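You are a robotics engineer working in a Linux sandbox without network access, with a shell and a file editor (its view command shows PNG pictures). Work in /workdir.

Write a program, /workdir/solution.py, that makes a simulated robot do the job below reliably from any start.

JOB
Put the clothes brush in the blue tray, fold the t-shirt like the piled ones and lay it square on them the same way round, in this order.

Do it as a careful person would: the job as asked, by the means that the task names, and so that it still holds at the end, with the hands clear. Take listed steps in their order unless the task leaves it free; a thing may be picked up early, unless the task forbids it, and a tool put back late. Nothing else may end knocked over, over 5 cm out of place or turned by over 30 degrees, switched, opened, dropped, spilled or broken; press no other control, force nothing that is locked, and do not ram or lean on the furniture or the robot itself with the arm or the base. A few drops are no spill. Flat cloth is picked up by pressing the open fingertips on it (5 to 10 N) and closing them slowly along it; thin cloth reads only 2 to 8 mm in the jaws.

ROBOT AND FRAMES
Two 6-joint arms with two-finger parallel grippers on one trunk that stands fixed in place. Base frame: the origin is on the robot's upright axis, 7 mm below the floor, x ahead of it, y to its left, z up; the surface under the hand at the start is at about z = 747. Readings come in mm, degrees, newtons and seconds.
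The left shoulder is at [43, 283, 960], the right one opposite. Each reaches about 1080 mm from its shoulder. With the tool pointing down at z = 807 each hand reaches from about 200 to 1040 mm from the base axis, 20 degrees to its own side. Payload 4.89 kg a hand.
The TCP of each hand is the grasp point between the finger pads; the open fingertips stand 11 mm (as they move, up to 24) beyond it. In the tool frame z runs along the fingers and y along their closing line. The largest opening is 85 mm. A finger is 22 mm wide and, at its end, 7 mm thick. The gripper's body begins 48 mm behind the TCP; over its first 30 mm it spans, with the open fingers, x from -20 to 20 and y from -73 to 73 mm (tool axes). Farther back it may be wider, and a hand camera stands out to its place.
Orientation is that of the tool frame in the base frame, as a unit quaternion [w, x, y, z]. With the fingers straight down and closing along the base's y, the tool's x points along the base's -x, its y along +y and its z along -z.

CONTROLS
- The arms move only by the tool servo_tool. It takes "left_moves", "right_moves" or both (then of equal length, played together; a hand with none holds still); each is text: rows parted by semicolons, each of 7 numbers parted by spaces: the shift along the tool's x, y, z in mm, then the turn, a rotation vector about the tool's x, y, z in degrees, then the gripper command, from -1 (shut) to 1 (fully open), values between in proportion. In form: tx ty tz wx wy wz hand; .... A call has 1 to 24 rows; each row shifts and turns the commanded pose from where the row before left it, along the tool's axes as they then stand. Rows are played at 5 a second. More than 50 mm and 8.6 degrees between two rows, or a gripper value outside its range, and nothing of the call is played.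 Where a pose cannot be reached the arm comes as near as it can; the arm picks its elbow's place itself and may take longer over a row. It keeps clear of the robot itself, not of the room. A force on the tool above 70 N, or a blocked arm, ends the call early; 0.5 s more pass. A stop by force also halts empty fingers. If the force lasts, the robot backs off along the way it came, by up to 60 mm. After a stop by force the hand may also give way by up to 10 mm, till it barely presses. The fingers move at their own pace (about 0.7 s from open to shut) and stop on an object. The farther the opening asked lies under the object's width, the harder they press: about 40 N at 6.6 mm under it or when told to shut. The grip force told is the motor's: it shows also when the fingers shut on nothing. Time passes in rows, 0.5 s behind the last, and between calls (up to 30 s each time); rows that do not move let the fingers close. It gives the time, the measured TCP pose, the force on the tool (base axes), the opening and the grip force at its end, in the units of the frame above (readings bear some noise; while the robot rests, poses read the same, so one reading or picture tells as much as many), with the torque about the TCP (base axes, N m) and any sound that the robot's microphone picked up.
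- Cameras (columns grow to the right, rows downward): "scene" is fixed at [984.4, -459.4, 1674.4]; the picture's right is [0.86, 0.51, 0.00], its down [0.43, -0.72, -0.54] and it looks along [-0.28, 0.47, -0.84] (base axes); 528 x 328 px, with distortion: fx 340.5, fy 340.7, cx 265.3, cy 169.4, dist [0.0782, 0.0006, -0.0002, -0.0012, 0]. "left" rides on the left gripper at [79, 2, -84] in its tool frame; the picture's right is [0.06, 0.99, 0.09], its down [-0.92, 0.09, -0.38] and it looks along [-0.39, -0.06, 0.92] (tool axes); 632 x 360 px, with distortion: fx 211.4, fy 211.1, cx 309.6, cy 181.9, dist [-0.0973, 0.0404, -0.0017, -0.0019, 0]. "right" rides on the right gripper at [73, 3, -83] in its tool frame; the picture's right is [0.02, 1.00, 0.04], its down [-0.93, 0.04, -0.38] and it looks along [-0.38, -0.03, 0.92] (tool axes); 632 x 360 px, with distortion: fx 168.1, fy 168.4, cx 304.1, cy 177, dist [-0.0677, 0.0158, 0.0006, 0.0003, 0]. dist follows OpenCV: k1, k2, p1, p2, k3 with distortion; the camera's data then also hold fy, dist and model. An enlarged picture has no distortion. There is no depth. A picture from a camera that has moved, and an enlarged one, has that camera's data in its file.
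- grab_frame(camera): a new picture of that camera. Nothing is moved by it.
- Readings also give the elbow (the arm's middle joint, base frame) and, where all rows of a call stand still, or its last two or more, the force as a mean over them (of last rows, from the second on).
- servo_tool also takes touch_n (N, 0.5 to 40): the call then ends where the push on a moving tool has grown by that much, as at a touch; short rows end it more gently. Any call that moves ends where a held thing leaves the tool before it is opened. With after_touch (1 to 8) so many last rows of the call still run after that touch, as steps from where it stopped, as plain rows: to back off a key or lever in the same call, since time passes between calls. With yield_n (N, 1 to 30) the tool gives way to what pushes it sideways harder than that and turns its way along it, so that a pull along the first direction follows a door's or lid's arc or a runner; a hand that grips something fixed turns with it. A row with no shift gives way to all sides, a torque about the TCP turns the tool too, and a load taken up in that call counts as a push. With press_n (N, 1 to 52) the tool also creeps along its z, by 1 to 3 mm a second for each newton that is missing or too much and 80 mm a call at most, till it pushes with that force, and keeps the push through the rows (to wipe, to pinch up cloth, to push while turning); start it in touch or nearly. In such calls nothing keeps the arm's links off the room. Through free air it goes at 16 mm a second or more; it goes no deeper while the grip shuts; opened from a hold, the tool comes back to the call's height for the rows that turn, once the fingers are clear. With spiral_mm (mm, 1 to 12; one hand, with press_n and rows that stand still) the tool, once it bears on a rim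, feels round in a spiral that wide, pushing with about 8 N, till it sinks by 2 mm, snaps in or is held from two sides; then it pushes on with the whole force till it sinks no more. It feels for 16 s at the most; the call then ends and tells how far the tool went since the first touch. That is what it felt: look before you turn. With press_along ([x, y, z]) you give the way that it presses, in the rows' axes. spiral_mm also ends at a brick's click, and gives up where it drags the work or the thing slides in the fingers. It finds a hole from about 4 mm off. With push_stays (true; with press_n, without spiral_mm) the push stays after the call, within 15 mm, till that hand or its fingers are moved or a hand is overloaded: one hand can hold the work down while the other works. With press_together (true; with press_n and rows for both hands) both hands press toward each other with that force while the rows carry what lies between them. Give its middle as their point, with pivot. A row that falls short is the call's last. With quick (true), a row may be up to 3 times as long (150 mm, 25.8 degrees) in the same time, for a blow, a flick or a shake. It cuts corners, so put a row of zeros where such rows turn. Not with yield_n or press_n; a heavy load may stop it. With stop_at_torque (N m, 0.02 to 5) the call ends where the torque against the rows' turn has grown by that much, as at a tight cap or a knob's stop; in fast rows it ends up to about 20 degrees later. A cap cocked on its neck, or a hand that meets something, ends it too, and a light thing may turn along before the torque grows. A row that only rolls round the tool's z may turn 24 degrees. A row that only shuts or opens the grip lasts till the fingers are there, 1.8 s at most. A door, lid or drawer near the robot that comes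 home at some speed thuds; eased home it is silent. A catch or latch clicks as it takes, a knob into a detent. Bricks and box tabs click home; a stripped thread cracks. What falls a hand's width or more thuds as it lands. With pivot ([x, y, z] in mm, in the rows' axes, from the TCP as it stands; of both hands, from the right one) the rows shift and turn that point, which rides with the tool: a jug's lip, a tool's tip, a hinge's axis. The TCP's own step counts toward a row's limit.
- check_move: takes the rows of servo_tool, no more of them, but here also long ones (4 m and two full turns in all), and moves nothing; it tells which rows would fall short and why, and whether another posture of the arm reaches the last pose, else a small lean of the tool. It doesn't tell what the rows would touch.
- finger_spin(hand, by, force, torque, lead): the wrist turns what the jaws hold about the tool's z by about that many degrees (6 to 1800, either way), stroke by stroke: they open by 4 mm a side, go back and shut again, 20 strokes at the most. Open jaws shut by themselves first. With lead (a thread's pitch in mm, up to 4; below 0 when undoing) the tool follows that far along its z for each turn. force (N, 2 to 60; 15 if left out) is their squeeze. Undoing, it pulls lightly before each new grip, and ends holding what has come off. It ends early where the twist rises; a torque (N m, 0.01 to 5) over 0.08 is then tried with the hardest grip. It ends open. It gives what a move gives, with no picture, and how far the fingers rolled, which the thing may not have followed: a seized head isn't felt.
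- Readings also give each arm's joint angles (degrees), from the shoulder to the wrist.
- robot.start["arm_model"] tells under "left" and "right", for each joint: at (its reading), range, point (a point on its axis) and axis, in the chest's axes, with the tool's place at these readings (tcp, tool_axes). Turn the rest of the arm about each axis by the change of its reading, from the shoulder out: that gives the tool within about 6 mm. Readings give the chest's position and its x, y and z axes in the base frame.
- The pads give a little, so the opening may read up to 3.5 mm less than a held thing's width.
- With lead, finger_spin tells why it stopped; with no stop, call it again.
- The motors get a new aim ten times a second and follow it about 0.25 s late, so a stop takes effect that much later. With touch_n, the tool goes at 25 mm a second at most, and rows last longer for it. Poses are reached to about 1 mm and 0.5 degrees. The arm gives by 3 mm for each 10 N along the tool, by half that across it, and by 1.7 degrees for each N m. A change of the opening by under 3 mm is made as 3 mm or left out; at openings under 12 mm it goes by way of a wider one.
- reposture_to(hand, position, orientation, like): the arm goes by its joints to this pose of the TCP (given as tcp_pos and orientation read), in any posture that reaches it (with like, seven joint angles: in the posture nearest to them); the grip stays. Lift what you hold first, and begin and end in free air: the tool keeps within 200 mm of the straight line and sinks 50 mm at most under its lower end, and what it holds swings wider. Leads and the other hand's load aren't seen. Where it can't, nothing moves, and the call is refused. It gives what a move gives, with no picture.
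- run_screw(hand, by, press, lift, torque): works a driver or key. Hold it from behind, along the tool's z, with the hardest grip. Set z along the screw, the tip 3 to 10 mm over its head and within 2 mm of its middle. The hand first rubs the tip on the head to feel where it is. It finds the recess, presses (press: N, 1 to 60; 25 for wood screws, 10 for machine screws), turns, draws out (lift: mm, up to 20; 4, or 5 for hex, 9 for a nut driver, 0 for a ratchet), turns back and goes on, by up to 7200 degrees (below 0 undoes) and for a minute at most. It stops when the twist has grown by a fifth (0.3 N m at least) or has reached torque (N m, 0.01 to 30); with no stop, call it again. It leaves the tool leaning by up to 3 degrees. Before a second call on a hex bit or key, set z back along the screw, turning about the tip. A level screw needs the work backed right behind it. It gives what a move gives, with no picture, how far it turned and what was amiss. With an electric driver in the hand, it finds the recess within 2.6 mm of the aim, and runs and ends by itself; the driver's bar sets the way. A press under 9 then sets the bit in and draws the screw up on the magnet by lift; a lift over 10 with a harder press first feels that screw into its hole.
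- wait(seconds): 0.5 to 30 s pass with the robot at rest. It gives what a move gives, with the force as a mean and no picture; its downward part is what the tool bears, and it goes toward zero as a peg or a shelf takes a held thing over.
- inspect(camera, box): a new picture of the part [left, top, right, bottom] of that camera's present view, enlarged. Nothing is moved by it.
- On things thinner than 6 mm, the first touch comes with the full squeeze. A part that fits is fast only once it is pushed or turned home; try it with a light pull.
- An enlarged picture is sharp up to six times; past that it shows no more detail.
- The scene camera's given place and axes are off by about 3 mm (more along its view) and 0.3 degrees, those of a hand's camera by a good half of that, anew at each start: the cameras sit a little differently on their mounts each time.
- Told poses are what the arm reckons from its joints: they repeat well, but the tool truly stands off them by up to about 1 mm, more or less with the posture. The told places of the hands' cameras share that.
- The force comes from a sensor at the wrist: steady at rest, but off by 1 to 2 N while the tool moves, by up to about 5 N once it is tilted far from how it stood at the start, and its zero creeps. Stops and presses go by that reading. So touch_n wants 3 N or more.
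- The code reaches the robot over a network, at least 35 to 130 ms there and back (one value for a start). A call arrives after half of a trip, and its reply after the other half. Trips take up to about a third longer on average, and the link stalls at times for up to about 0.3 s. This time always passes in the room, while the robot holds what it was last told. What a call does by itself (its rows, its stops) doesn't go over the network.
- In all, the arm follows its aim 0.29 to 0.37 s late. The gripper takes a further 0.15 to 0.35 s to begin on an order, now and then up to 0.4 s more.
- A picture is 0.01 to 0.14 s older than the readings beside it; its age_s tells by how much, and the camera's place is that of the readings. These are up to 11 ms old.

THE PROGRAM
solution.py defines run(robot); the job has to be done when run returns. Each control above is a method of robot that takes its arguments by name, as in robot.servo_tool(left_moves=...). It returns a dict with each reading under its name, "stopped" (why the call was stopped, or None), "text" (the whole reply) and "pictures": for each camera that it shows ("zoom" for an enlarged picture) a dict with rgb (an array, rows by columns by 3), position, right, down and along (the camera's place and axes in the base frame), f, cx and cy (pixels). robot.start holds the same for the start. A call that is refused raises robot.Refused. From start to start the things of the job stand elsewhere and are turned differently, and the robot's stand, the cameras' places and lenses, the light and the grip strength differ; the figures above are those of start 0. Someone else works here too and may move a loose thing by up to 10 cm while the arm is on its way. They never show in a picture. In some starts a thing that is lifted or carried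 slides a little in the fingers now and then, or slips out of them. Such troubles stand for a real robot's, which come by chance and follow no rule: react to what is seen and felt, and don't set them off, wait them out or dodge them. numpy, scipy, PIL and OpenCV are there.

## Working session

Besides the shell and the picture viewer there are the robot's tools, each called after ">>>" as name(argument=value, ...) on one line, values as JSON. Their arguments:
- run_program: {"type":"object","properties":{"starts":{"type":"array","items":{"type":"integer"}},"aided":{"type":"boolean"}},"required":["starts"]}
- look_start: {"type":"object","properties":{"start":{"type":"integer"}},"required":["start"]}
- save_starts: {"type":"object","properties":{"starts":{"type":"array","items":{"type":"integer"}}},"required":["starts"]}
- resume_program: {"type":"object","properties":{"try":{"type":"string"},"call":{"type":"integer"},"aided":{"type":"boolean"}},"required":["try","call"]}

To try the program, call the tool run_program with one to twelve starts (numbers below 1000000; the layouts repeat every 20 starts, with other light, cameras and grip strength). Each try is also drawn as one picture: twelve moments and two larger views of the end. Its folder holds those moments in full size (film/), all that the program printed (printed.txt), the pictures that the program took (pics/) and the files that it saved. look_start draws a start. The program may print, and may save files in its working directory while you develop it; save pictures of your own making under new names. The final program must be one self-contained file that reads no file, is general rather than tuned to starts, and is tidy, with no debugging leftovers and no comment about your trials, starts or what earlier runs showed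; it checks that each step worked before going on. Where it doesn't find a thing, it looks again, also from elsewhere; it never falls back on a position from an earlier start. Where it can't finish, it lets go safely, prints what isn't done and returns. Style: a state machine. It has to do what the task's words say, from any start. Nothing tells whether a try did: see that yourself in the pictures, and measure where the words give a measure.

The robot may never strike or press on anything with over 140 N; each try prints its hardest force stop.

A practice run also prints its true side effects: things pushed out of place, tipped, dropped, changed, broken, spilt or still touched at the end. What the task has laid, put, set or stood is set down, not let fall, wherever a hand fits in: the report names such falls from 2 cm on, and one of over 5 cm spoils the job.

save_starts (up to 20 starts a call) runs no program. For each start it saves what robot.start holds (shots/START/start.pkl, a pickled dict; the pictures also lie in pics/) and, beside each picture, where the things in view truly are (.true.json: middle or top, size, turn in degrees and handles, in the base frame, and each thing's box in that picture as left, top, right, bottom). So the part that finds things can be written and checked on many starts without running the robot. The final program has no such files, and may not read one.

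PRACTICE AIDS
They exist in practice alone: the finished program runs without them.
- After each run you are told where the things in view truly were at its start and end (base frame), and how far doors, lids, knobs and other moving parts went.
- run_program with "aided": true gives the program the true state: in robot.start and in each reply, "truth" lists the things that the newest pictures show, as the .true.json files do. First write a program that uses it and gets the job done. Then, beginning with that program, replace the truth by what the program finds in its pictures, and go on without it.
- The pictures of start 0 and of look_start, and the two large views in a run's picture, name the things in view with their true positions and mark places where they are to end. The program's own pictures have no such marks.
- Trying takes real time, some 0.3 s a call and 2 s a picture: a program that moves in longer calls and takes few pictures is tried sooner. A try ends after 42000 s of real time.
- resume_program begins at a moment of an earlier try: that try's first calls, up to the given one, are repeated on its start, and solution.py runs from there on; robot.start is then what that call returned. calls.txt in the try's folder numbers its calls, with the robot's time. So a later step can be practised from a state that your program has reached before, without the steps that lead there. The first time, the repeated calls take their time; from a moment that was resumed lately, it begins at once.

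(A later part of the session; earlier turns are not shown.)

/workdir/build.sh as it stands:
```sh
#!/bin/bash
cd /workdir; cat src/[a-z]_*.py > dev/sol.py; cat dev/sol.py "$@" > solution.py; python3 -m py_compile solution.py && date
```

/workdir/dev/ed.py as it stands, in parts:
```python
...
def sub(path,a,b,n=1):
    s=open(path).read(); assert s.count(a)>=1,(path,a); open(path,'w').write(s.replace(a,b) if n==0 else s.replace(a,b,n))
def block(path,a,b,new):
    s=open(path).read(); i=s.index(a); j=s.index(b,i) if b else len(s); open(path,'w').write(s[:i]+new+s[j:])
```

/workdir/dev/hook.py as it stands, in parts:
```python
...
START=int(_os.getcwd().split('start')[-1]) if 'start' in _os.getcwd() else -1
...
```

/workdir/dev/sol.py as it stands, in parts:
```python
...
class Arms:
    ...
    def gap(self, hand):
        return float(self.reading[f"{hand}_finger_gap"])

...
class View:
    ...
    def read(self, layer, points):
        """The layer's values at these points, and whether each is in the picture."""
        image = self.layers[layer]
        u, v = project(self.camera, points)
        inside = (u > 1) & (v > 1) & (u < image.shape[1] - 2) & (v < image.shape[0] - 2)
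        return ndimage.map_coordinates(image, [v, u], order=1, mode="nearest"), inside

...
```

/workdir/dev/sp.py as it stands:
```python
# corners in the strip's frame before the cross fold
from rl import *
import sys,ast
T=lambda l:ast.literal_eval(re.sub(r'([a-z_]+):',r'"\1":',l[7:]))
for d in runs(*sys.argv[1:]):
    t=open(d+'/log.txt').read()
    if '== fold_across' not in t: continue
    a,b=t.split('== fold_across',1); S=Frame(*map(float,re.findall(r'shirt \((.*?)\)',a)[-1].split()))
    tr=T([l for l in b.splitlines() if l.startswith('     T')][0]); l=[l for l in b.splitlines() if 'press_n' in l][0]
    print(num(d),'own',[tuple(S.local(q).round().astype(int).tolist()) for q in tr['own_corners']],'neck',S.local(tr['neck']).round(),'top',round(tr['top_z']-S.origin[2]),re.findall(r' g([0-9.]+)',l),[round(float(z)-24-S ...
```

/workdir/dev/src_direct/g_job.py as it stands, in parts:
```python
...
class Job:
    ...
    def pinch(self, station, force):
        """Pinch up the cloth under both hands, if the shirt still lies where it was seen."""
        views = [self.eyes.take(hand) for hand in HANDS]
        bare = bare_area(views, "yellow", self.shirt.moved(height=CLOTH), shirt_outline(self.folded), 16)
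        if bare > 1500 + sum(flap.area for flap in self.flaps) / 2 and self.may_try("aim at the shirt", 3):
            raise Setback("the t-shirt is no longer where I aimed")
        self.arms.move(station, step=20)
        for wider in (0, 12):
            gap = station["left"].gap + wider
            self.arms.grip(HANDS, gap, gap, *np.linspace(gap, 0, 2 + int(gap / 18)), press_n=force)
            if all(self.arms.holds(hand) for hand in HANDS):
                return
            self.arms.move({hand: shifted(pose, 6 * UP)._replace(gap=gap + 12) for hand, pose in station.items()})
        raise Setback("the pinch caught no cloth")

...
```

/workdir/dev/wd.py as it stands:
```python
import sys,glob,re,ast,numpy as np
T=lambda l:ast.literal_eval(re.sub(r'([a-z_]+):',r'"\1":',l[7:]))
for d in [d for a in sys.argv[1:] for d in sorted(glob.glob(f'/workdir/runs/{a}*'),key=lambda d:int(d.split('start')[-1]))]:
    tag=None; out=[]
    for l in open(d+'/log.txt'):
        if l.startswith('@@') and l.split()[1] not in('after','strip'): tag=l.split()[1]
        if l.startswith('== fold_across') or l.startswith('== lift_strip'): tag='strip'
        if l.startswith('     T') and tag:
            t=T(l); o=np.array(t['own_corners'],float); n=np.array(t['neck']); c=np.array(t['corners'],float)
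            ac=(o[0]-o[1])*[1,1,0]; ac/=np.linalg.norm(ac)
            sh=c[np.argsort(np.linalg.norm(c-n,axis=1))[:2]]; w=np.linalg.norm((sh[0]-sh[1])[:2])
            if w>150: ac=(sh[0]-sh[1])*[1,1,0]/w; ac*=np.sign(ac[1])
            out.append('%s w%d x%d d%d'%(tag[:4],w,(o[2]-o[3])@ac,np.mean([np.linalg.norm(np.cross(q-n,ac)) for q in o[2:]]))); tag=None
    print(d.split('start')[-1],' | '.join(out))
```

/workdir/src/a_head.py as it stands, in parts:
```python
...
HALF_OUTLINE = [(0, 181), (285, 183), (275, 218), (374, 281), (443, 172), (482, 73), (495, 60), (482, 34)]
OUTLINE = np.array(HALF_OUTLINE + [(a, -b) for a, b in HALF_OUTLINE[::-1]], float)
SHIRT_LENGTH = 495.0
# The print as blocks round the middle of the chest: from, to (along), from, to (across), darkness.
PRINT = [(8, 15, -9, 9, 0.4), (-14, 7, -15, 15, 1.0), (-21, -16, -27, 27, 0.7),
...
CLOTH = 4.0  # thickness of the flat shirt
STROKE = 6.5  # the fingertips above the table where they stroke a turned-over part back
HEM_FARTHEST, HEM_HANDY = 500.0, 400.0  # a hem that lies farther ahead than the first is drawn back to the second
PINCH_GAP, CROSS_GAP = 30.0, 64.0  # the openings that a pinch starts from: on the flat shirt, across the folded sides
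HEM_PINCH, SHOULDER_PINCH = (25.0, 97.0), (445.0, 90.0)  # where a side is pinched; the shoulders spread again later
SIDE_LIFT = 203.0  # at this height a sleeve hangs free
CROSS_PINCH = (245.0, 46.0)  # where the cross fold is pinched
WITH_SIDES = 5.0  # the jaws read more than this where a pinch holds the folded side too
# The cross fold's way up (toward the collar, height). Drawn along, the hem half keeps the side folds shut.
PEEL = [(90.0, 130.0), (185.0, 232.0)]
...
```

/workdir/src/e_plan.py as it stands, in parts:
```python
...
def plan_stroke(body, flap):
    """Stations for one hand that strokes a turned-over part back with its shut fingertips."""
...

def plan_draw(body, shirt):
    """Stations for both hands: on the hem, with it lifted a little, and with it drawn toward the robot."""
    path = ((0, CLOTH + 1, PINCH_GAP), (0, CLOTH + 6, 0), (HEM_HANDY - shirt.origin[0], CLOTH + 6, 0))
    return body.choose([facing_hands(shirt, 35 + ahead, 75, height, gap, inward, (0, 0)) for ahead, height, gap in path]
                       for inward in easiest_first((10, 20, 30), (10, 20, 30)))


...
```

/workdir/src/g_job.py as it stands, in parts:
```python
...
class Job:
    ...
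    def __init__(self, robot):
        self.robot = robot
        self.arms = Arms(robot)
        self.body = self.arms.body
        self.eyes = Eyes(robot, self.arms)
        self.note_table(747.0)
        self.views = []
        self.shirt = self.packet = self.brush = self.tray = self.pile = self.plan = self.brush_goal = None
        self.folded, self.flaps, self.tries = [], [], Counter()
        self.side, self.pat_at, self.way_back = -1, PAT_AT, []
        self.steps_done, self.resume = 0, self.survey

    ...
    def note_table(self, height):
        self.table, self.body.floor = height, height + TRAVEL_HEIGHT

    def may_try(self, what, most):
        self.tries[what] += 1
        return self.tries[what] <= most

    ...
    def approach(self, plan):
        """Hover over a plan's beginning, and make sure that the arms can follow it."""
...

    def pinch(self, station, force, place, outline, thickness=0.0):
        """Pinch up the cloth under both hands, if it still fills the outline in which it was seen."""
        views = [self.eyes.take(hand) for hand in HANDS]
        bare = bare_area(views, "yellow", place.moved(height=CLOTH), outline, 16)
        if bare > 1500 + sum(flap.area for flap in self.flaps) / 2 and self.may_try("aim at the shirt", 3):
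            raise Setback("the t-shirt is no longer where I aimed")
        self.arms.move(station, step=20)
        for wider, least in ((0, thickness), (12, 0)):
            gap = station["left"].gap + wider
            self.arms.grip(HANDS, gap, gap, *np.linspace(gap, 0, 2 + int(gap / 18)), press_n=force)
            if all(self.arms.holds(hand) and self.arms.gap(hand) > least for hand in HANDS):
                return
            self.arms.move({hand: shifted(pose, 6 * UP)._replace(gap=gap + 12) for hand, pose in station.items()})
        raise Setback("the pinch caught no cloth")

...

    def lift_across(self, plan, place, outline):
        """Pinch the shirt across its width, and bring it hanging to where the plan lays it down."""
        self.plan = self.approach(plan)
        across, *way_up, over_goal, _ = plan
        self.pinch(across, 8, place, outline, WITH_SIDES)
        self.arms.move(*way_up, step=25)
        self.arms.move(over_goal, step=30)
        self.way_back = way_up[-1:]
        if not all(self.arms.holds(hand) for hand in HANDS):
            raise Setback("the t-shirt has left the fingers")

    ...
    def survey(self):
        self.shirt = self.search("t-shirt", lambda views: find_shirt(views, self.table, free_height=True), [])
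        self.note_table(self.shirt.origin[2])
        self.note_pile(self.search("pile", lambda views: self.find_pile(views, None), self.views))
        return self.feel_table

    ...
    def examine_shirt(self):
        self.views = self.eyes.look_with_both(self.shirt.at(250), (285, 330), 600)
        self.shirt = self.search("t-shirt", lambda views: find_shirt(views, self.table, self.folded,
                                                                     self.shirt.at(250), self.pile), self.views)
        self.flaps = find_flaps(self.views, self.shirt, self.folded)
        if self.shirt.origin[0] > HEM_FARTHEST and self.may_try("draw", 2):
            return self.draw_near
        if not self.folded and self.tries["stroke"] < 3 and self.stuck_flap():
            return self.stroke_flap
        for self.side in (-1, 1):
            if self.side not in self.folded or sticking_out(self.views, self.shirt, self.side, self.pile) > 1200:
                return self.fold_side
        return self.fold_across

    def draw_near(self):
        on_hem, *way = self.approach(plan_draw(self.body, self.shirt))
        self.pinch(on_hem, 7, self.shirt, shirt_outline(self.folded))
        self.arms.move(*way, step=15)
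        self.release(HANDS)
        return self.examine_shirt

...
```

>>> run_program(starts=[640,642,646,651,659,650,652,647,654,657,658,648], aided=true)

```text
start 640: the program crashed; ended at 107 s after 70 calls; force stops 0; side effects: none; picture: runs/037_start640/film.png
truly, at the start (base frame, mm): clothes brush middle [637.0, -349.0, 764.0], turned -18.0 degrees; blue tray top [901.0, 373.0, 751.0], turned -109.0 degrees; yellow t-shirt middle [725.0, -48.0, 750.0], its own corners (two of the hem, then the upper outer ends) [[484.0, 137.0, 749.0], [463.0, -222.0, 749.0], [719.0, -144.0, 757.0], [876.0, 208.0, 749.0]], the middle of its top edge [949.0, -74.0, 749.0], 93% lying open; folded yellow t-shirt middle [624.0, 350.0, 799.0], turned -79.0 degrees; folded yellow t-shirt middle [630.0, 349.0, 778.0], turned -78.0 degrees; folded yellow t-shirt middle [635.0, 356.0, 757.0], turned -81.0 degrees; blue tray middle [901.0, 373.0, 759.0], turned -109.0 degrees
truly, at the end (base frame, mm): clothes brush middle [904.0, 373.0, 769.0], turned 71.0 degrees; blue tray top [901.0, 373.0, 751.0], turned -109.0 degrees; yellow t-shirt middle [583.0, -40.0, 737.0], its own corners (two of the hem, then the upper outer ends) [[438.0, 135.0, 629.0], [418.0, -206.0, 627.0], [566.0, -133.0, 757.0], [721.0, 215.0, 749.0]], the middle of its top edge [798.0, -65.0, 749.0], 72% lying open
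Traceback (most recent call last):
  File "solution.py", line 1384, in run
    def run(robot): _run(Spy(robot))
                    ~~~~^^^^^^^^^^^^
  File "solution.py", line 1328, in run
    job.run()
    ~~~~~~~^^
  File "solution.py", line 987, in run
    state = state()
  File "solution.py", line 1377, in g
    try: return f(self)
                ~^^^^^^
  File "solution.py", line 1230, in stroke_flap
    begin, end = self.approach(plan_stroke(self.body, self.shirt, self.stuck_flap()))
                               ~~~~~~~~~~~^^^^^^^^^^^^^^^^^^^^^^^^^^^^^^^^^^^^^^^^^^
TypeError: plan_stroke() takes 2 positional arguments but 3 were given

start 642: the program ran to its end; ended at 289 s after 160 calls; force stops 0; side effects: none; picture: runs/037_start642/film.png
truly, at the start (base frame, mm): clothes brush middle [415.0, -359.0, 760.0], turned -31.0 degrees; blue tray top [744.0, 349.0, 747.0], turned -97.0 degrees; yellow t-shirt middle [580.0, -91.0, 745.0], its own corners (two of the hem, then the upper outer ends) [[322.0, 91.0, 744.0], [319.0, -273.0, 745.0], [724.0, -288.0, 761.0], [710.0, 179.0, 745.0]], the middle of its top edge [801.0, -98.0, 744.0], 100% lying open; folded yellow t-shirt middle [473.0, 331.0, 794.0], turned -80.0 degrees; folded yellow t-shirt middle [479.0, 330.0, 773.0], turned -79.0 degrees; folded yellow t-shirt middle [484.0, 337.0, 753.0], turned -82.0 degrees; blue tray middle [744.0, 349.0, 754.0], turned -97.0 degrees
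truly, at the end (base frame, mm): clothes brush middle [743.0, 351.0, 765.0], turned 82.0 degrees; blue tray top [744.0, 349.0, 747.0], turned -97.0 degrees; yellow t-shirt middle [454.0, 335.0, 818.0], its own corners (two of the hem, then the upper outer ends) [[577.0, 391.0, 811.0], [589.0, 347.0, 814.0], [504.0, 387.0, 814.0], [491.0, 278.0, 826.0]], the middle of its top edge [556.0, 336.0, 829.0], 27% lying open; red tape gun middle [478.0, 583.0, 771.0], turned -16.0 degrees
truly, parts that move: brown carton right wall turns from 90 (shut) to 0 (open) degrees: 2 at the start, 2 to 2 on the way, 2 at the end; brown carton right top flap turns from 90 (shut) to 0 (open) degrees: -0 at the start, -0 to -0 on the way, -0 at the end; brown carton back wall turns from 90 (shut) to 0 (open) degrees: 178 at the start, 178 to 178 on the way, 178 at the end; brown carton back top flap turns from 90 (shut) to 0 (open) degrees: 0 at the start, 0 to 0 on the way, 0 at the end; brown carton back bottom flap turns from 90 (shut) to 0 (open) degrees: 0 at the start, 0 to 0 on the way, 0 at the end
Stopped: the t-shirt lies askew on the pile. Not done: lay it square on the pile.
real 2037

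start 646: the program ran to its end; ended at 220 s after 129 calls; force stops 0; side effects: none; picture: runs/037_start646/film.png
truly, at the start (base frame, mm): clothes brush middle [530.0, -329.0, 753.0], turned -16.0 degrees; blue tray top [672.0, 417.0, 739.0], turned -81.0 degrees; yellow t-shirt middle [551.0, -49.0, 738.0], its own corners (two of the hem, then the upper outer ends) [[271.0, 100.0, 737.0], [345.0, -206.0, 737.0], [708.0, -307.0, 736.0], [645.0, 237.0, 737.0]], the middle of its top edge [772.0, -24.0, 737.0], 100% lying open; folded yellow t-shirt middle [430.0, 349.0, 787.0], turned -91.0 degrees; folded yellow t-shirt middle [433.0, 338.0, 766.0], turned -90.0 degrees; folded yellow t-shirt middle [438.0, 342.0, 745.0], turned -92.0 degrees; blue tray middle [672.0, 417.0, 747.0], turned -81.0 degrees
truly, at the end (base frame, mm): clothes brush middle [675.0, 416.0, 758.0], turned -81.0 degrees; blue tray top [672.0, 417.0, 739.0], turned -81.0 degrees; yellow t-shirt middle [390.0, 353.0, 810.0], its own corners (two of the hem, then the upper outer ends) [[487.0, 396.0, 799.0], [488.0, 335.0, 815.0], [436.0, 309.0, 816.0], [425.0, 295.0, 813.0]], the middle of its top edge [508.0, 358.0, 803.0], 24% lying open; red tape gun middle [393.0, 640.0, 764.0], turned 42.0 degrees
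truly, parts that move: brown carton right top flap turns from 90 (shut) to 0 (open) degrees: -0 at the start, -0 to -0 on the way, -0 at the end; brown carton back top flap turns from 90 (shut) to 0 (open) degrees: 0 at the start, 0 to 0 on the way, 0 at the end; brown carton back wall turns from 90 (shut) to 0 (open) degrees: 178 at the start, 178 to 178 on the way, 178 at the end
lift_packet: that is out of the arms' reach
Stopped: the t-shirt lies askew on the pile. Not done: lay it square on the pile.
real 1316

start 651: the program crashed; ended at 58 s after 38 calls; force stops 0; side effects: none; picture: runs/037_start651/film.png
truly, at the start (base frame, mm): clothes brush middle [367.0, -206.0, 754.0], turned -9.0 degrees; blue tray top [692.0, 428.0, 741.0], turned -95.0 degrees; yellow t-shirt middle [529.0, 21.0, 739.0], its own corners (two of the hem, then the upper outer ends) [[269.0, 203.0, 738.0], [408.0, -15.0, 751.0], [650.0, -257.0, 739.0], [656.0, 291.0, 739.0]], the middle of its top edge [750.0, 16.0, 738.0], 100% lying open; blue tray middle [692.0, 428.0, 749.0], turned -95.0 degrees; folded yellow t-shirt middle [421.0, 418.0, 789.0], turned -115.0 degrees; folded yellow t-shirt middle [420.0, 412.0, 768.0], turned -114.0 degrees; folded yellow t-shirt middle [428.0, 417.0, 747.0], turned -117.0 degrees
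truly, at the end (base frame, mm): clothes brush middle [692.0, 431.0, 759.0], turned 85.0 degrees; blue tray top [692.0, 428.0, 741.0], turned -95.0 degrees; yellow t-shirt middle [529.0, 21.0, 739.0], its own corners (two of the hem, then the upper outer ends) [[269.0, 203.0, 738.0], [408.0, -15.0, 751.0], [650.0, -257.0, 739.0], [656.0, 291.0, 739.0]], the middle of its top edge [750.0, 16.0, 738.0], 100% lying open
Traceback (most recent call last):
  File "solution.py", line 1384, in run
    def run(robot): _run(Spy(robot))
                    ~~~~^^^^^^^^^^^^
  File "solution.py", line 1328, in run
    job.run()
    ~~~~~~~^^
  File "solution.py", line 987, in run
    state = state()
  File "solution.py", line 1377, in g
    try: return f(self)
                ~^^^^^^
  File "solution.py", line 1230, in stroke_flap
    begin, end = self.approach(plan_stroke(self.body, self.shirt, self.stuck_flap()))
                               ~~~~~~~~~~~^^^^^^^^^^^^^^^^^^^^^^^^^^^^^^^^^^^^^^^^^^
TypeError: plan_stroke() takes 2 positional arguments but 3 were given

start 659: the program crashed; ended at 104 s after 70 calls; force stops 0; side effects: none; picture: runs/037_start659/film.png
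truly, at the start (base frame, mm): clothes brush middle [604.0, -369.0, 765.0], turned 17.0 degrees; blue tray top [843.0, 369.0, 752.0], turned -85.0 degrees; yellow t-shirt middle [710.0, -95.0, 751.0], its own corners (two of the hem, then the upper outer ends) [[445.0, 68.0, 749.0], [472.0, -296.0, 750.0], [835.0, -349.0, 765.0], [828.0, 184.0, 750.0]], the middle of its top edge [814.0, -76.0, 753.0], 91% lying open; folded yellow t-shirt middle [573.0, 328.0, 799.0], turned -63.0 degrees; folded yellow t-shirt middle [580.0, 322.0, 778.0], turned -62.0 degrees; folded yellow t-shirt middle [582.0, 332.0, 758.0], turned -65.0 degrees; blue tray middle [843.0, 369.0, 759.0], turned -85.0 degrees
truly, at the end (base frame, mm): clothes brush middle [840.0, 369.0, 770.0], turned -84.0 degrees; blue tray top [843.0, 369.0, 752.0], turned -85.0 degrees; yellow t-shirt middle [576.0, -106.0, 741.0], its own corners (two of the hem, then the upper outer ends) [[398.0, 61.0, 646.0], [420.0, -293.0, 643.0], [691.0, -360.0, 765.0], [686.0, 168.0, 751.0]], the middle of its top edge [673.0, -87.0, 753.0], 72% lying open
Traceback (most recent call last):
  File "solution.py", line 1384, in run
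    def run(robot): _run(Spy(robot))
                    ~~~~^^^^^^^^^^^^
  File "solution.py", line 1328, in run
    job.run()
    ~~~~~~~^^
  File "solution.py", line 987, in run
    state = state()
  File "solution.py", line 1377, in g
    try: return f(self)
                ~^^^^^^
  File "solution.py", line 1230, in stroke_flap
    begin, end = self.approach(plan_stroke(self.body, self.shirt, self.stuck_flap()))
                               ~~~~~~~~~~~^^^^^^^^^^^^^^^^^^^^^^^^^^^^^^^^^^^^^^^^^^
TypeError: plan_stroke() takes 2 positional arguments but 3 were given

start 650: the program ran to its end; ended at 224 s after 129 calls; force stops 0; side effects: none; picture: runs/037_start650/film.png
truly, at the start (base frame, mm): clothes brush middle [428.0, -295.0, 756.0], turned -27.0 degrees; blue tray top [668.0, 399.0, 743.0], turned -90.0 degrees; yellow t-shirt middle [508.0, -15.0, 742.0], its own corners (two of the hem, then the upper outer ends) [[241.0, 154.0, 740.0], [258.0, -210.0, 741.0], [641.0, -236.0, 756.0], [625.0, 262.0, 741.0]], the middle of its top edge [729.0, -10.0, 740.0], 100% lying open; blue tray middle [668.0, 399.0, 751.0], turned -90.0 degrees; folded yellow t-shirt middle [360.0, 420.0, 791.0], turned -94.0 degrees; folded yellow t-shirt middle [362.0, 409.0, 770.0], turned -93.0 degrees; folded yellow t-shirt middle [368.0, 412.0, 749.0], turned -96.0 degrees
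truly, at the end (base frame, mm): clothes brush middle [668.0, 401.0, 761.0], turned 89.0 degrees; blue tray top [668.0, 399.0, 743.0], turned -90.0 degrees; yellow t-shirt middle [327.0, 417.0, 816.0], its own corners (two of the hem, then the upper outer ends) [[429.0, 443.0, 805.0], [447.0, 386.0, 807.0], [371.0, 395.0, 828.0], [364.0, 365.0, 824.0]], the middle of its top edge [441.0, 404.0, 803.0], 24% lying open; red tape gun middle [459.0, 720.0, 768.0], turned -42.0 degrees
truly, parts that move: brown carton right bottom flap turns from 90 (shut) to 0 (open) degrees: -0 at the start, -0 to -0 on the way, -0 at the end; brown carton right top flap turns from 90 (shut) to 0 (open) degrees: -0 at the start, -0 to -0 on the way, -0 at the end; brown carton back top flap turns from 90 (shut) to 0 (open) degrees: 0 at the start, 0 to 0 on the way, 0 at the end; brown carton back wall turns from 90 (shut) to 0 (open) degrees: 178 at the start, 178 to 178 on the way, 178 at the end; brown carton back bottom flap turns from 90 (shut) to 0 (open) degrees: 0 at the start, 0 to 0 on the way, 0 at the end
real 1583

start 652: the program ran to its end; ended at 259 s after 152 calls; force stops 0; side effects: none; picture: runs/037_start652/film.png
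truly, at the start (base frame, mm): clothes brush middle [534.0, -315.0, 754.0], turned 0.0 degrees; blue tray top [759.0, 350.0, 741.0], turned -68.0 degrees; yellow t-shirt middle [638.0, -72.0, 739.0], its own corners (two of the hem, then the upper outer ends) [[362.0, 85.0, 738.0], [397.0, -278.0, 739.0], [790.0, -333.0, 739.0], [738.0, 213.0, 739.0]], the middle of its top edge [861.0, -51.0, 738.0], 100% lying open; blue tray middle [759.0, 350.0, 748.0], turned -68.0 degrees; folded yellow t-shirt middle [486.0, 350.0, 788.0], turned -54.0 degrees; folded yellow t-shirt middle [493.0, 345.0, 767.0], turned -53.0 degrees; folded yellow t-shirt middle [494.0, 354.0, 747.0], turned -56.0 degrees; red tape gun middle [527.0, 616.0, 765.0], turned -21.0 degrees
truly, at the end (base frame, mm): clothes brush middle [758.0, 346.0, 759.0], turned -68.0 degrees; blue tray top [759.0, 350.0, 741.0], turned -68.0 degrees; yellow t-shirt middle [482.0, 339.0, 813.0], its own corners (two of the hem, then the upper outer ends) [[557.0, 402.0, 812.0], [609.0, 391.0, 808.0], [498.0, 402.0, 809.0], [529.0, 320.0, 811.0]], the middle of its top edge [572.0, 415.0, 810.0], 26% lying open
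truly, parts that move: brown carton right wall turns from 90 (shut) to 0 (open) degrees: 2 at the start, 2 to 2 on the way, 2 at the end; brown carton right top flap turns from 90 (shut) to 0 (open) degrees: -0 at the start, -0 to -0 on the way, -0 at the end; brown carton back wall turns from 90 (shut) to 0 (open) degrees: 178 at the start, 178 to 178 on the way, 178 at the end; brown carton back bottom flap turns from 90 (shut) to 0 (open) degrees: 0 at the start, 0 to 0 on the way, 0 at the end; brown carton back top flap turns from 90 (shut) to 0 (open) degrees: 0 at the start, 0 to 0 on the way, 0 at the end
real 1742

start 647: the program crashed; ended at 59 s after 39 calls; force stops 0; side effects: none; picture: runs/037_start647/film.png
truly, at the start (base frame, mm): clothes brush middle [387.0, -285.0, 755.0], turned 22.0 degrees; blue tray top [650.0, 372.0, 742.0], turned -98.0 degrees; yellow t-shirt middle [508.0, -37.0, 741.0], its own corners (two of the hem, then the upper outer ends) [[240.0, 135.0, 741.0], [437.0, -142.0, 759.0], [627.0, -313.0, 739.0], [628.0, 235.0, 740.0]], the middle of its top edge [724.0, -40.0, 739.0], 94% lying open; folded yellow t-shirt middle [409.0, 359.0, 789.0], turned -90.0 degrees; blue tray middle [650.0, 372.0, 750.0], turned -98.0 degrees; folded yellow t-shirt middle [415.0, 354.0, 769.0], turned -88.0 degrees; folded yellow t-shirt middle [417.0, 358.0, 748.0], turned -91.0 degrees
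truly, at the end (base frame, mm): clothes brush middle [652.0, 370.0, 760.0], turned -98.0 degrees; blue tray top [650.0, 372.0, 742.0], turned -98.0 degrees; yellow t-shirt middle [508.0, -37.0, 741.0], its own corners (two of the hem, then the upper outer ends) [[240.0, 135.0, 741.0], [437.0, -142.0, 759.0], [627.0, -313.0, 739.0], [628.0, 235.0, 740.0]], the middle of its top edge [724.0, -40.0, 739.0], 94% lying open
Traceback (most recent call last):
  File "solution.py", line 1384, in run
    def run(robot): _run(Spy(robot))
                    ~~~~^^^^^^^^^^^^
  File "solution.py", line 1328, in run
    job.run()
    ~~~~~~~^^
  File "solution.py", line 987, in run
    state = state()
  File "solution.py", line 1377, in g
    try: return f(self)
                ~^^^^^^
  File "solution.py", line 1230, in stroke_flap
    begin, end = self.approach(plan_stroke(self.body, self.shirt, self.stuck_flap()))
                               ~~~~~~~~~~~^^^^^^^^^^^^^^^^^^^^^^^^^^^^^^^^^^^^^^^^^^
TypeError: plan_stroke() takes 2 positional arguments but 3 were given

start 654: the program ran to its end; ended at 216 s after 125 calls; force stops 0; side effects: none; picture: runs/037_start654/film.png
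truly, at the start (base frame, mm): clothes brush middle [380.0, -300.0, 748.0], turned 4.0 degrees; blue tray top [725.0, 375.0, 735.0], turned -73.0 degrees; yellow t-shirt middle [579.0, -59.0, 732.0], its own corners (two of the hem, then the upper outer ends) [[322.0, 127.0, 732.0], [316.0, -237.0, 733.0], [701.0, -336.0, 733.0], [711.0, 213.0, 733.0]], the middle of its top edge [803.0, -63.0, 732.0], 100% lying open; folded yellow t-shirt middle [481.0, 343.0, 782.0], turned -99.0 degrees; folded yellow t-shirt middle [482.0, 330.0, 761.0], turned -98.0 degrees; folded yellow t-shirt middle [488.0, 333.0, 740.0], turned -101.0 degrees; blue tray middle [725.0, 375.0, 742.0], turned -73.0 degrees
truly, at the end (base frame, mm): clothes brush middle [725.0, 373.0, 753.0], turned 107.0 degrees; blue tray top [725.0, 375.0, 735.0], turned -73.0 degrees; yellow t-shirt middle [474.0, 339.0, 807.0], its own corners (two of the hem, then the upper outer ends) [[572.0, 346.0, 798.0], [579.0, 283.0, 797.0], [512.0, 358.0, 801.0], [529.0, 356.0, 812.0]], the middle of its top edge [594.0, 323.0, 794.0], 26% lying open
truly, parts that move: brown carton back top flap turns from 90 (shut) to 0 (open) degrees: 0 at the start, 0 to 0 on the way, 0 at the end; brown carton back wall turns from 90 (shut) to 0 (open) degrees: 178 at the start, 178 to 178 on the way, 178 at the end
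real 1285

start 657: the program ran to its end; ended at 247 s after 142 calls; force stops 0; side effects: none; picture: runs/037_start657/film.png
truly, at the start (base frame, mm): clothes brush middle [445.0, -416.0, 752.0], turned -11.0 degrees; blue tray top [765.0, 241.0, 739.0], turned -80.0 degrees; yellow t-shirt middle [581.0, -156.0, 737.0], its own corners (two of the hem, then the upper outer ends) [[331.0, 40.0, 736.0], [312.0, -325.0, 738.0], [693.0, -437.0, 737.0], [721.0, 112.0, 737.0]], the middle of its top edge [804.0, -168.0, 736.0], 100% lying open; folded yellow t-shirt middle [473.0, 259.0, 787.0], turned -84.0 degrees; blue tray middle [765.0, 241.0, 747.0], turned -80.0 degrees; folded yellow t-shirt middle [479.0, 258.0, 766.0], turned -83.0 degrees; folded yellow t-shirt middle [485.0, 265.0, 745.0], turned -86.0 degrees
truly, at the end (base frame, mm): clothes brush middle [769.0, 241.0, 757.0], turned -80.0 degrees; blue tray top [765.0, 241.0, 739.0], turned -80.0 degrees; yellow t-shirt middle [456.0, 253.0, 811.0], its own corners (two of the hem, then the upper outer ends) [[536.0, 285.0, 804.0], [568.0, 224.0, 801.0], [496.0, 280.0, 807.0], [499.0, 264.0, 816.0]], the middle of its top edge [580.0, 263.0, 799.0], 27% lying open
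truly, parts that move: brown carton right bottom flap turns from 90 (shut) to 0 (open) degrees: -0 at the start, -0 to -0 on the way, -0 at the end; brown carton back wall turns from 90 (shut) to 0 (open) degrees: 178 at the start, 178 to 178 on the way, 178 at the end; brown carton back top flap turns from 90 (shut) to 0 (open) degrees: 0 at the start, 0 to 0 on the way, 0 at the end; brown carton back bottom flap turns from 90 (shut) to 0 (open) degrees: 0 at the start, 0 to 0 on the way, 0 at the end
real 1488

start 658: the program ran to its end; ended at 205 s after 124 calls; force stops 0; side effects: none; picture: runs/037_start658/film.png
truly, at the start (base frame, mm): clothes brush middle [429.0, -445.0, 762.0], turned 6.0 degrees; blue tray top [773.0, 177.0, 749.0], turned -93.0 degrees; yellow t-shirt middle [559.0, -218.0, 747.0], its own corners (two of the hem, then the upper outer ends) [[322.0, -7.0, 746.0], [280.0, -369.0, 748.0], [653.0, -506.0, 747.0], [716.0, 40.0, 747.0]], the middle of its top edge [781.0, -244.0, 746.0], 100% lying open; folded yellow t-shirt middle [543.0, 246.0, 797.0], turned -87.0 degrees; folded yellow t-shirt middle [550.0, 245.0, 776.0], turned -86.0 degrees; folded yellow t-shirt middle [555.0, 251.0, 755.0], turned -89.0 degrees; blue tray middle [773.0, 177.0, 757.0], turned -93.0 degrees
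truly, at the end (base frame, mm): clothes brush middle [773.0, 175.0, 767.0], turned -93.0 degrees; blue tray top [773.0, 177.0, 749.0], turned -93.0 degrees; yellow t-shirt middle [537.0, 240.0, 819.0], its own corners (two of the hem, then the upper outer ends) [[641.0, 288.0, 809.0], [657.0, 184.0, 814.0], [579.0, 235.0, 811.0], [571.0, 254.0, 820.0]], the middle of its top edge [658.0, 249.0, 809.0], 26% lying open
truly, parts that move: brown carton right top flap turns from 90 (shut) to 0 (open) degrees: -0 at the start, -0 to -0 on the way, -0 at the end; brown carton right wall turns from 90 (shut) to 0 (open) degrees: 2 at the start, 2 to 2 on the way, 2 at the end; brown carton back top flap turns from 90 (shut) to 0 (open) degrees: 0 at the start, 0 to 0 on the way, 0 at the end; brown carton back wall turns from 90 (shut) to 0 (open) degrees: 178 at the start, 178 to 178 on the way, 178 at the end; brown carton back bottom flap turns from 90 (shut) to 0 (open) degrees: 0 at the start, 0 to 0 on the way, 0 at the end
real 1248

start 648: the program crashed; ended at 57 s after 39 calls; force stops 0; side effects: none; picture: runs/037_start648/film.png
truly, at the start (base frame, mm): clothes brush middle [407.0, -338.0, 754.0], turned 4.0 degrees; blue tray top [725.0, 383.0, 741.0], turned -100.0 degrees; yellow t-shirt middle [569.0, -64.0, 740.0], its own corners (two of the hem, then the upper outer ends) [[307.0, 100.0, 738.0], [322.0, -261.0, 739.0], [598.0, -174.0, 746.0], [691.0, 207.0, 739.0]], the middle of its top edge [795.0, -65.0, 738.0], 97% lying open; folded yellow t-shirt middle [488.0, 343.0, 789.0], turned -76.0 degrees; folded yellow t-shirt middle [494.0, 343.0, 768.0], turned -75.0 degrees; folded yellow t-shirt middle [499.0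, 351.0, 747.0], turned -78.0 degrees; blue tray middle [725.0, 383.0, 749.0], turned -100.0 degrees
truly, at the end (base frame, mm): clothes brush middle [728.0, 384.0, 759.0], turned 80.0 degrees; blue tray top [725.0, 383.0, 741.0], turned -100.0 degrees; yellow t-shirt middle [569.0, -64.0, 740.0], its own corners (two of the hem, then the upper outer ends) [[307.0, 100.0, 738.0], [322.0, -261.0, 739.0], [598.0, -174.0, 746.0], [691.0, 207.0, 739.0]], the middle of its top edge [795.0, -65.0, 738.0], 97% lying open
Traceback (most recent call last):
  File "solution.py", line 1384, in run
    def run(robot): _run(Spy(robot))
                    ~~~~^^^^^^^^^^^^
  File "solution.py", line 1328, in run
    job.run()
    ~~~~~~~^^
  File "solution.py", line 987, in run
    state = state()
  File "solution.py", line 1377, in g
    try: return f(self)
                ~^^^^^^
  File "solution.py", line 1230, in stroke_flap
    begin, end = self.approach(plan_stroke(self.body, self.shirt, self.stuck_flap()))
                               ~~~~~~~~~~~^^^^^^^^^^^^^^^^^^^^^^^^^^^^^^^^^^^^^^^^^^
TypeError: plan_stroke() takes 2 positional arguments but 3 were given
```

```bash
cd /workdir/dev; cat > lint.py <<'E'
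# undefined and unused names, arity of calls
import ast,sys,builtins,re
src=open('/workdir/dev/sol.py').read(); t=ast.parse(src); defs={}
for n in ast.walk(t):
    if isinstance(n,ast.FunctionDef): defs.setdefault(n.name,[]).append(n)
stored={n.id for n in ast.walk(t) if isinstance(n,ast.Name) and isinstance(n.ctx,ast.Store)}|{n.arg for n in ast.walk(t) if isinstance(n,ast.arg)}|set(defs)|{n.name for n in ast.walk(t) if isinstance(n,ast.ClassDef)}|{(a.asname or a.name) for n in ast.walk(t) if isinstance(n,(ast.Import,ast.ImportFrom)) for a in n.names}
for n in ast.walk(t):
    if isinstance(n,ast.Name) and n.id not in stored and not hasattr(builtins,n.id): print('undefined',n.id,n.lineno)
    if isinstance(n,ast.Call):
        f=n.func; name=f.id if isinstance(f,ast.Name) else getattr(f,'attr',None)
        if name not in defs or ast.unparse(f).split('.')[0] in('np','cv2') or any(isinstance(a,ast.Starred) for a in n.args): continue
        def ok(d):
            P=[a.arg for a in d.args.args if a.arg!='self']; k=len(n.args)+sum(w.arg in P for w in n.keywords)
            return len(P)-len(d.args.defaults)<=k and (d.args.vararg or k<=len(P)) and (d.args.kwarg or all(w.arg in P+[a.arg for a in d.args.kwonlyargs] for w in n.keywords))
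        if not any(map(ok,defs[name])): print('arity',name,n.lineno)
for c in [n for n in t.body if isinstance(n,ast.ClassDef)]:
    own={n.attr for n in ast.walk(c) if isinstance(n,ast.Attribute) and isinstance(n.ctx,ast.Store)}|{n.name for n in c.body if isinstance(n,ast.FunctionDef)}|{n.id for b in c.body if isinstance(b,ast.Assign) for n in ast.walk(b) if isinstance(n,ast.Name)}
    for n in ast.walk(c):
        if isinstance(n,ast.Attribute) and isinstance(n.value,ast.Name) and n.value.id=='self' and n.attr not in own: print('no attribute',n.attr,n.lineno)
for name in stored:
    if len(re.findall(r'\b'+name+r'\b',src))<2 and name!='_': print('unused',name)
for i,l in enumerate(src.splitlines()):
    if len(l)>120: print('long',i+1)
E
echo 'python3 dev/lint.py' >> ../build.sh; python3 lint.py; python3 pk.py packet,top 037; python3 vw.py 037; python3 sp.py 037; python3 wd.py 037
```

```text
arity plan_stroke 1230
undefined setback 991
undefined failure 1330
undefined setback 992
undefined setback 989
undefined setback 1335
unused SHIRT_LENGTH
unused OUTLINE
642 | hang n186 h201,197 w49 g8,8 | packet a-155 b-111..92 neck(79 -31) hem(77 27)(61 -33) top40 | hang n169 h200,241 w63 g8,6 | top a-113 b-85..96 neck(85 -17) hem(117 32)(120 -13) top40
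646 | hang n199 h226,213 w81 g7,7 | packet a-117 b-99..88 neck(112 -6) hem(94 45)(83 -51) top39 | hang n195 h214,201 w55 g8,7 | top a-148 b-89..96 neck(78 10) hem(56 48)(58 -13) top34
650 | hang n177 h202,200 w68 g10,8 | packet a-127 b-97..91 neck(91 -10) hem(75 40)(90 -31) top43 | hang n172 h178,193 w48 g9,8 | top a-134 b-95..92 neck(81 -10) hem(66 28)(88 -28) top41
652 | hang n211 h220,221 w87 g7,7 | packet a-114 b-94..95 neck(118 0) hem(93 32)(89 -59) top41 | hang n183 h173,209 w49 g9,7 | top a-117 b-105..91 neck(110 2) hem(90 0)(126 -39) top39
654 | hang n211 h218,221 w89 g7,6 | packet a-119 b-99..89 neck(110 0) hem(85 44)(95 -57) top41 | hang n201 h194,205 w62 g7,7 | top a-112 b-104..98 neck(114 0) hem(88 19)(106 -42) top38
657 | hang n211 h219,222 w89 g7,7 | packet a-121 b-99..90 neck(110 0) hem(77 46)(90 -62) top50 | hang n194 h175,194 w66 g8,8 | top a-122 b-105..88 neck(107 -7) hem(65 19)(91 -45) top41
658 | hang n209 h220,220 w84 g7,7 | packet a-104 b-99..94 neck(120 0) hem(95 36)(104 -56) top35 | hang n196 h194,202 w110 g8,7 | top a-113 b-104..95 neck(115 -3) hem(100 37)(111 -68) top34
642 8.0,8.0 8.8,8.3 10.4,9.1 9.1,10.4 9.6,6.7 8.3,6.7 | pk L263(-164..99) W214(-114..100) 188/200/167 | top L259(-131..128) W219(-115..104) 183/211/192
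646 8.5,7.8 8.5,8.5 | pk L248(-130..118) W199(-105..94) 179/186/197 | top L255(-149..106) W201(-96..105) 184/198/197
650 10.1,8.6 10.1,9.0 10.5,9.4 10.5,9.8 | pk L237(-135..102) W194(-101..93) 180/187/185 | top L242(-139..103) W195(-100..95) 176/191/189
652 8.0,8.0 8.3,8.8 10.4,9.1 | pk L251(-124..127) W201(-101..100) 184/189/202 | top L252(-124..128) W209(-114..95) 186/205/208
654 8.5,7.2 7.9,7.9 | pk L258(-135..123) W205(-104..101) 184/197/202 | top L255(-131..124) W207(-110..97) 183/196/206
657 8.1,8.1 8.7,9.6 | pk L256(-136..120) W211(-107..104) 187/201/203 | top L252(-135..117) W210(-114..96) 185/208/207
658 8.0,7.6 9.2,7.6 | pk L244(-115..129) W205(-100..105) 192/197/204 | top L247(-123..124) W211(-110..101) 190/200/210
642 own [(3, 28), (3, -22), (383, 58), (381, -68)] neck [481.  -8.] top 23 ['8.0', '8.0'] [6, 6]
646 own [(1, 25), (16, -53), (379, -44), (372, -57)] neck [476.  -2.] top 25 ['8.5', '7.8'] [5, 6]
650 own [(3, 28), (6, -35), (385, -22), (385, -43)] neck [480.  -9.] top 23 ['10.1', '8.6'] [6, 6]
652 own [(3, 21), (3, -36), (374, 29), (374, -14)] neck [483.   6.] top 26 ['8.0', '8.0'] [6, 5]
654 own [(4, 24), (5, -49), (383, -18), (385, 42)] neck [481.   5.] top 27 ['8.5', '7.2'] [6, 6]
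657 own [(1, 26), (0, -39), (382, -21), (386, 44)] neck [480.   4.] top 26 ['8.1', '8.1'] [6, 6]
658 own [(4, 30), (10, -32), (388, -21), (382, 25)] neck [480.   1.] top 28 ['8.0', '7.6'] [6, 5]
640 
642 stri w164 x125 d98 | hang w89 x129 d88 | pack w204 x129 d82 | over w160 x129 d78 | top w212 x126 d73 | top w209 x126 d73 | over w187 x112 d62 | top w182 x97 d58 | top w164 x100 d58
646 stri w181 x13 d99 | hang w161 x13 d92 | pack w183 x13 d84 | over w168 x12 d86 | top w194 x13 d78 | top w186 x14 d77 | top w186 x14 d77
647 
648 
650 stri w182 x20 d96 | hang w75 x18 d81 | pack w189 x29 d82 | over w181 x28 d75 | top w190 x29 d77 | top w189 x29 d77
651 
652 stri w172 x43 d109 | hang w168 x83 d96 | pack w184 x88 d95 | over w180 x81 d88 | top w190 x88 d86 | top w181 x89 d86 | over w172 x87 d80 | top w198 x84 d79 | top w196 x84 d79
654 stri w168 x-60 d96 | hang w166 x-5 d87 | pack w187 x-12 d84 | over w181 x-2 d80 | top w206 x-1 d79 | top w203 x-1 d79
657 stri w172 x-65 d96 | hang w172 x-7 d85 | pack w190 x-2 d87 | over w184 x3 d84 | top w204 x16 d82 | top w190 x16 d83
658 stri w178 x-46 d95 | hang w166 x-16 d87 | pack w194 x-8 d88 | over w188 x-16 d78 | top w206 x-19 d83 | top w200 x-19 d83
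659 
```

View /workdir/dev/sheet.png

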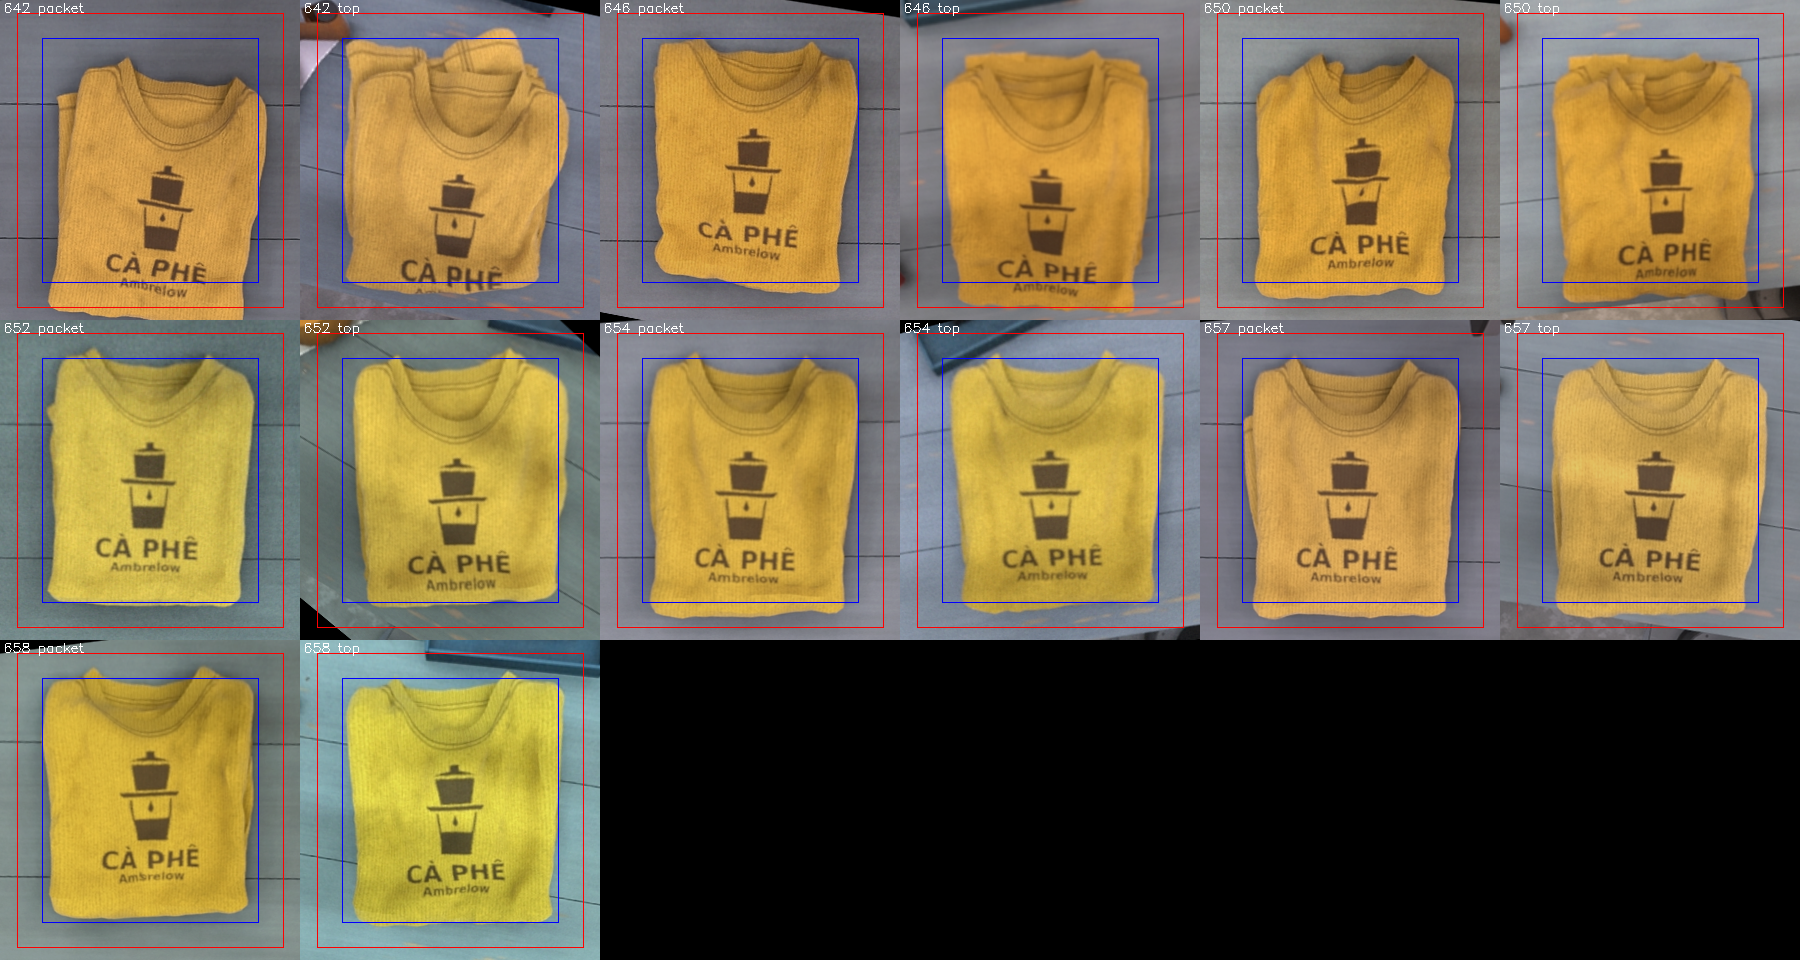

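```bash
cd /workdir/dev; python3 - <<'E'
from ed import *
J='src/g_job.py'; A='src/a_head.py'
sub('dev/lint.py',"|set(defs)","|set(defs)|{n.name for n in ast.walk(t) if isinstance(n,ast.ExceptHandler) and n.name}")
sub(J,'plan_stroke(self.body, self.shirt, ','plan_stroke(self.body, ')
sub(J,', outline, thickness=0.0):',', outline):')
sub(J,'for wider, least in ((0, thickness), (12, 0)):','for wider in (0, 12):')
sub(J,' and self.arms.gap(hand) > least for',' for')
sub(J,', outline, WITH_SIDES)',', outline)')
block(A,'WITH_SIDES','# The cross fold\'s way up','')
block(A,'OUTLINE = np.array(HALF','# The print as','')
sub(A,'(25.0, 97.0), (445.0, 90.0)  # where a side is pinched; the shoulders spread again later','(25.0, 100.0), (445.0, 97.0)  # where a side fold is pinched')
sub(A,'SIDE_LIFT = 203.0  # at this height a sleeve hangs free',"SIDE_LIFT = 138.0  # the side hangs free, but the sleeve's end stays down and so is folded back on itself")
sub(A,'(245.0, 46.0)','(245.0, 52.0)')
sub(A,'HEM_FARTHEST, HEM_HANDY = 500.0, 400.0  # a hem that lies farther ahead than the first is drawn back to the second','HEM_FARTHEST = 500.0  # with the hem farther ahead than this, the shoulders are hard to reach')
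sub('src/e_plan.py','def plan_draw(body, shirt):','def plan_draw(body, shirt, distance):')
sub('src/e_plan.py','(HEM_HANDY - shirt.origin[0], CLOTH','(-distance, CLOTH')
sub(J,'''        if self.shirt.origin[0] > HEM_FARTHEST and self.may_try("draw", 2):
            return self.draw_near
''','''        if self.shirt.origin[0] > max(HEM_FARTHEST, self.first_hem + 40) and self.may_try("draw", 2):
            return self.draw_back
''')
sub(J,'''    def draw_near(self):
        on_hem, *way = self.approach(plan_draw(self.body, self.shirt))
''','''    def draw_back(self):
        """Pull a shirt that has been pushed away back to where it lay; any nearer, the table may end."""
        on_hem, *way = self.approach(plan_draw(self.body, self.shirt, self.shirt.origin[0] - self.first_hem - 15))
''')
sub(J,'''        self.note_table(self.shirt.origin[2])
''','''        self.first_hem = self.shirt.origin[0]
        self.note_table(self.shirt.origin[2])
''')
sub(J,'self.shirt = self.packet = self.brush = self.tray = self.pile = self.plan = self.brush_goal = None','''self.shirt = self.packet = self.brush = self.tray = self.pile = None
        self.plan = self.brush_goal = self.first_hem = None''')
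sub('dev/full.py','draw_near','draw_back')
E
cat > var.py <<'E'
SIDE_LIFT=[138,120][[660,661,663,664,665,667,668,669,671,673,676,679].index(START)%2]
E
cd ..; ./build.sh dev/hook.py dev/full.py dev/var.py
```

```text
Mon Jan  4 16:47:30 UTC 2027
```

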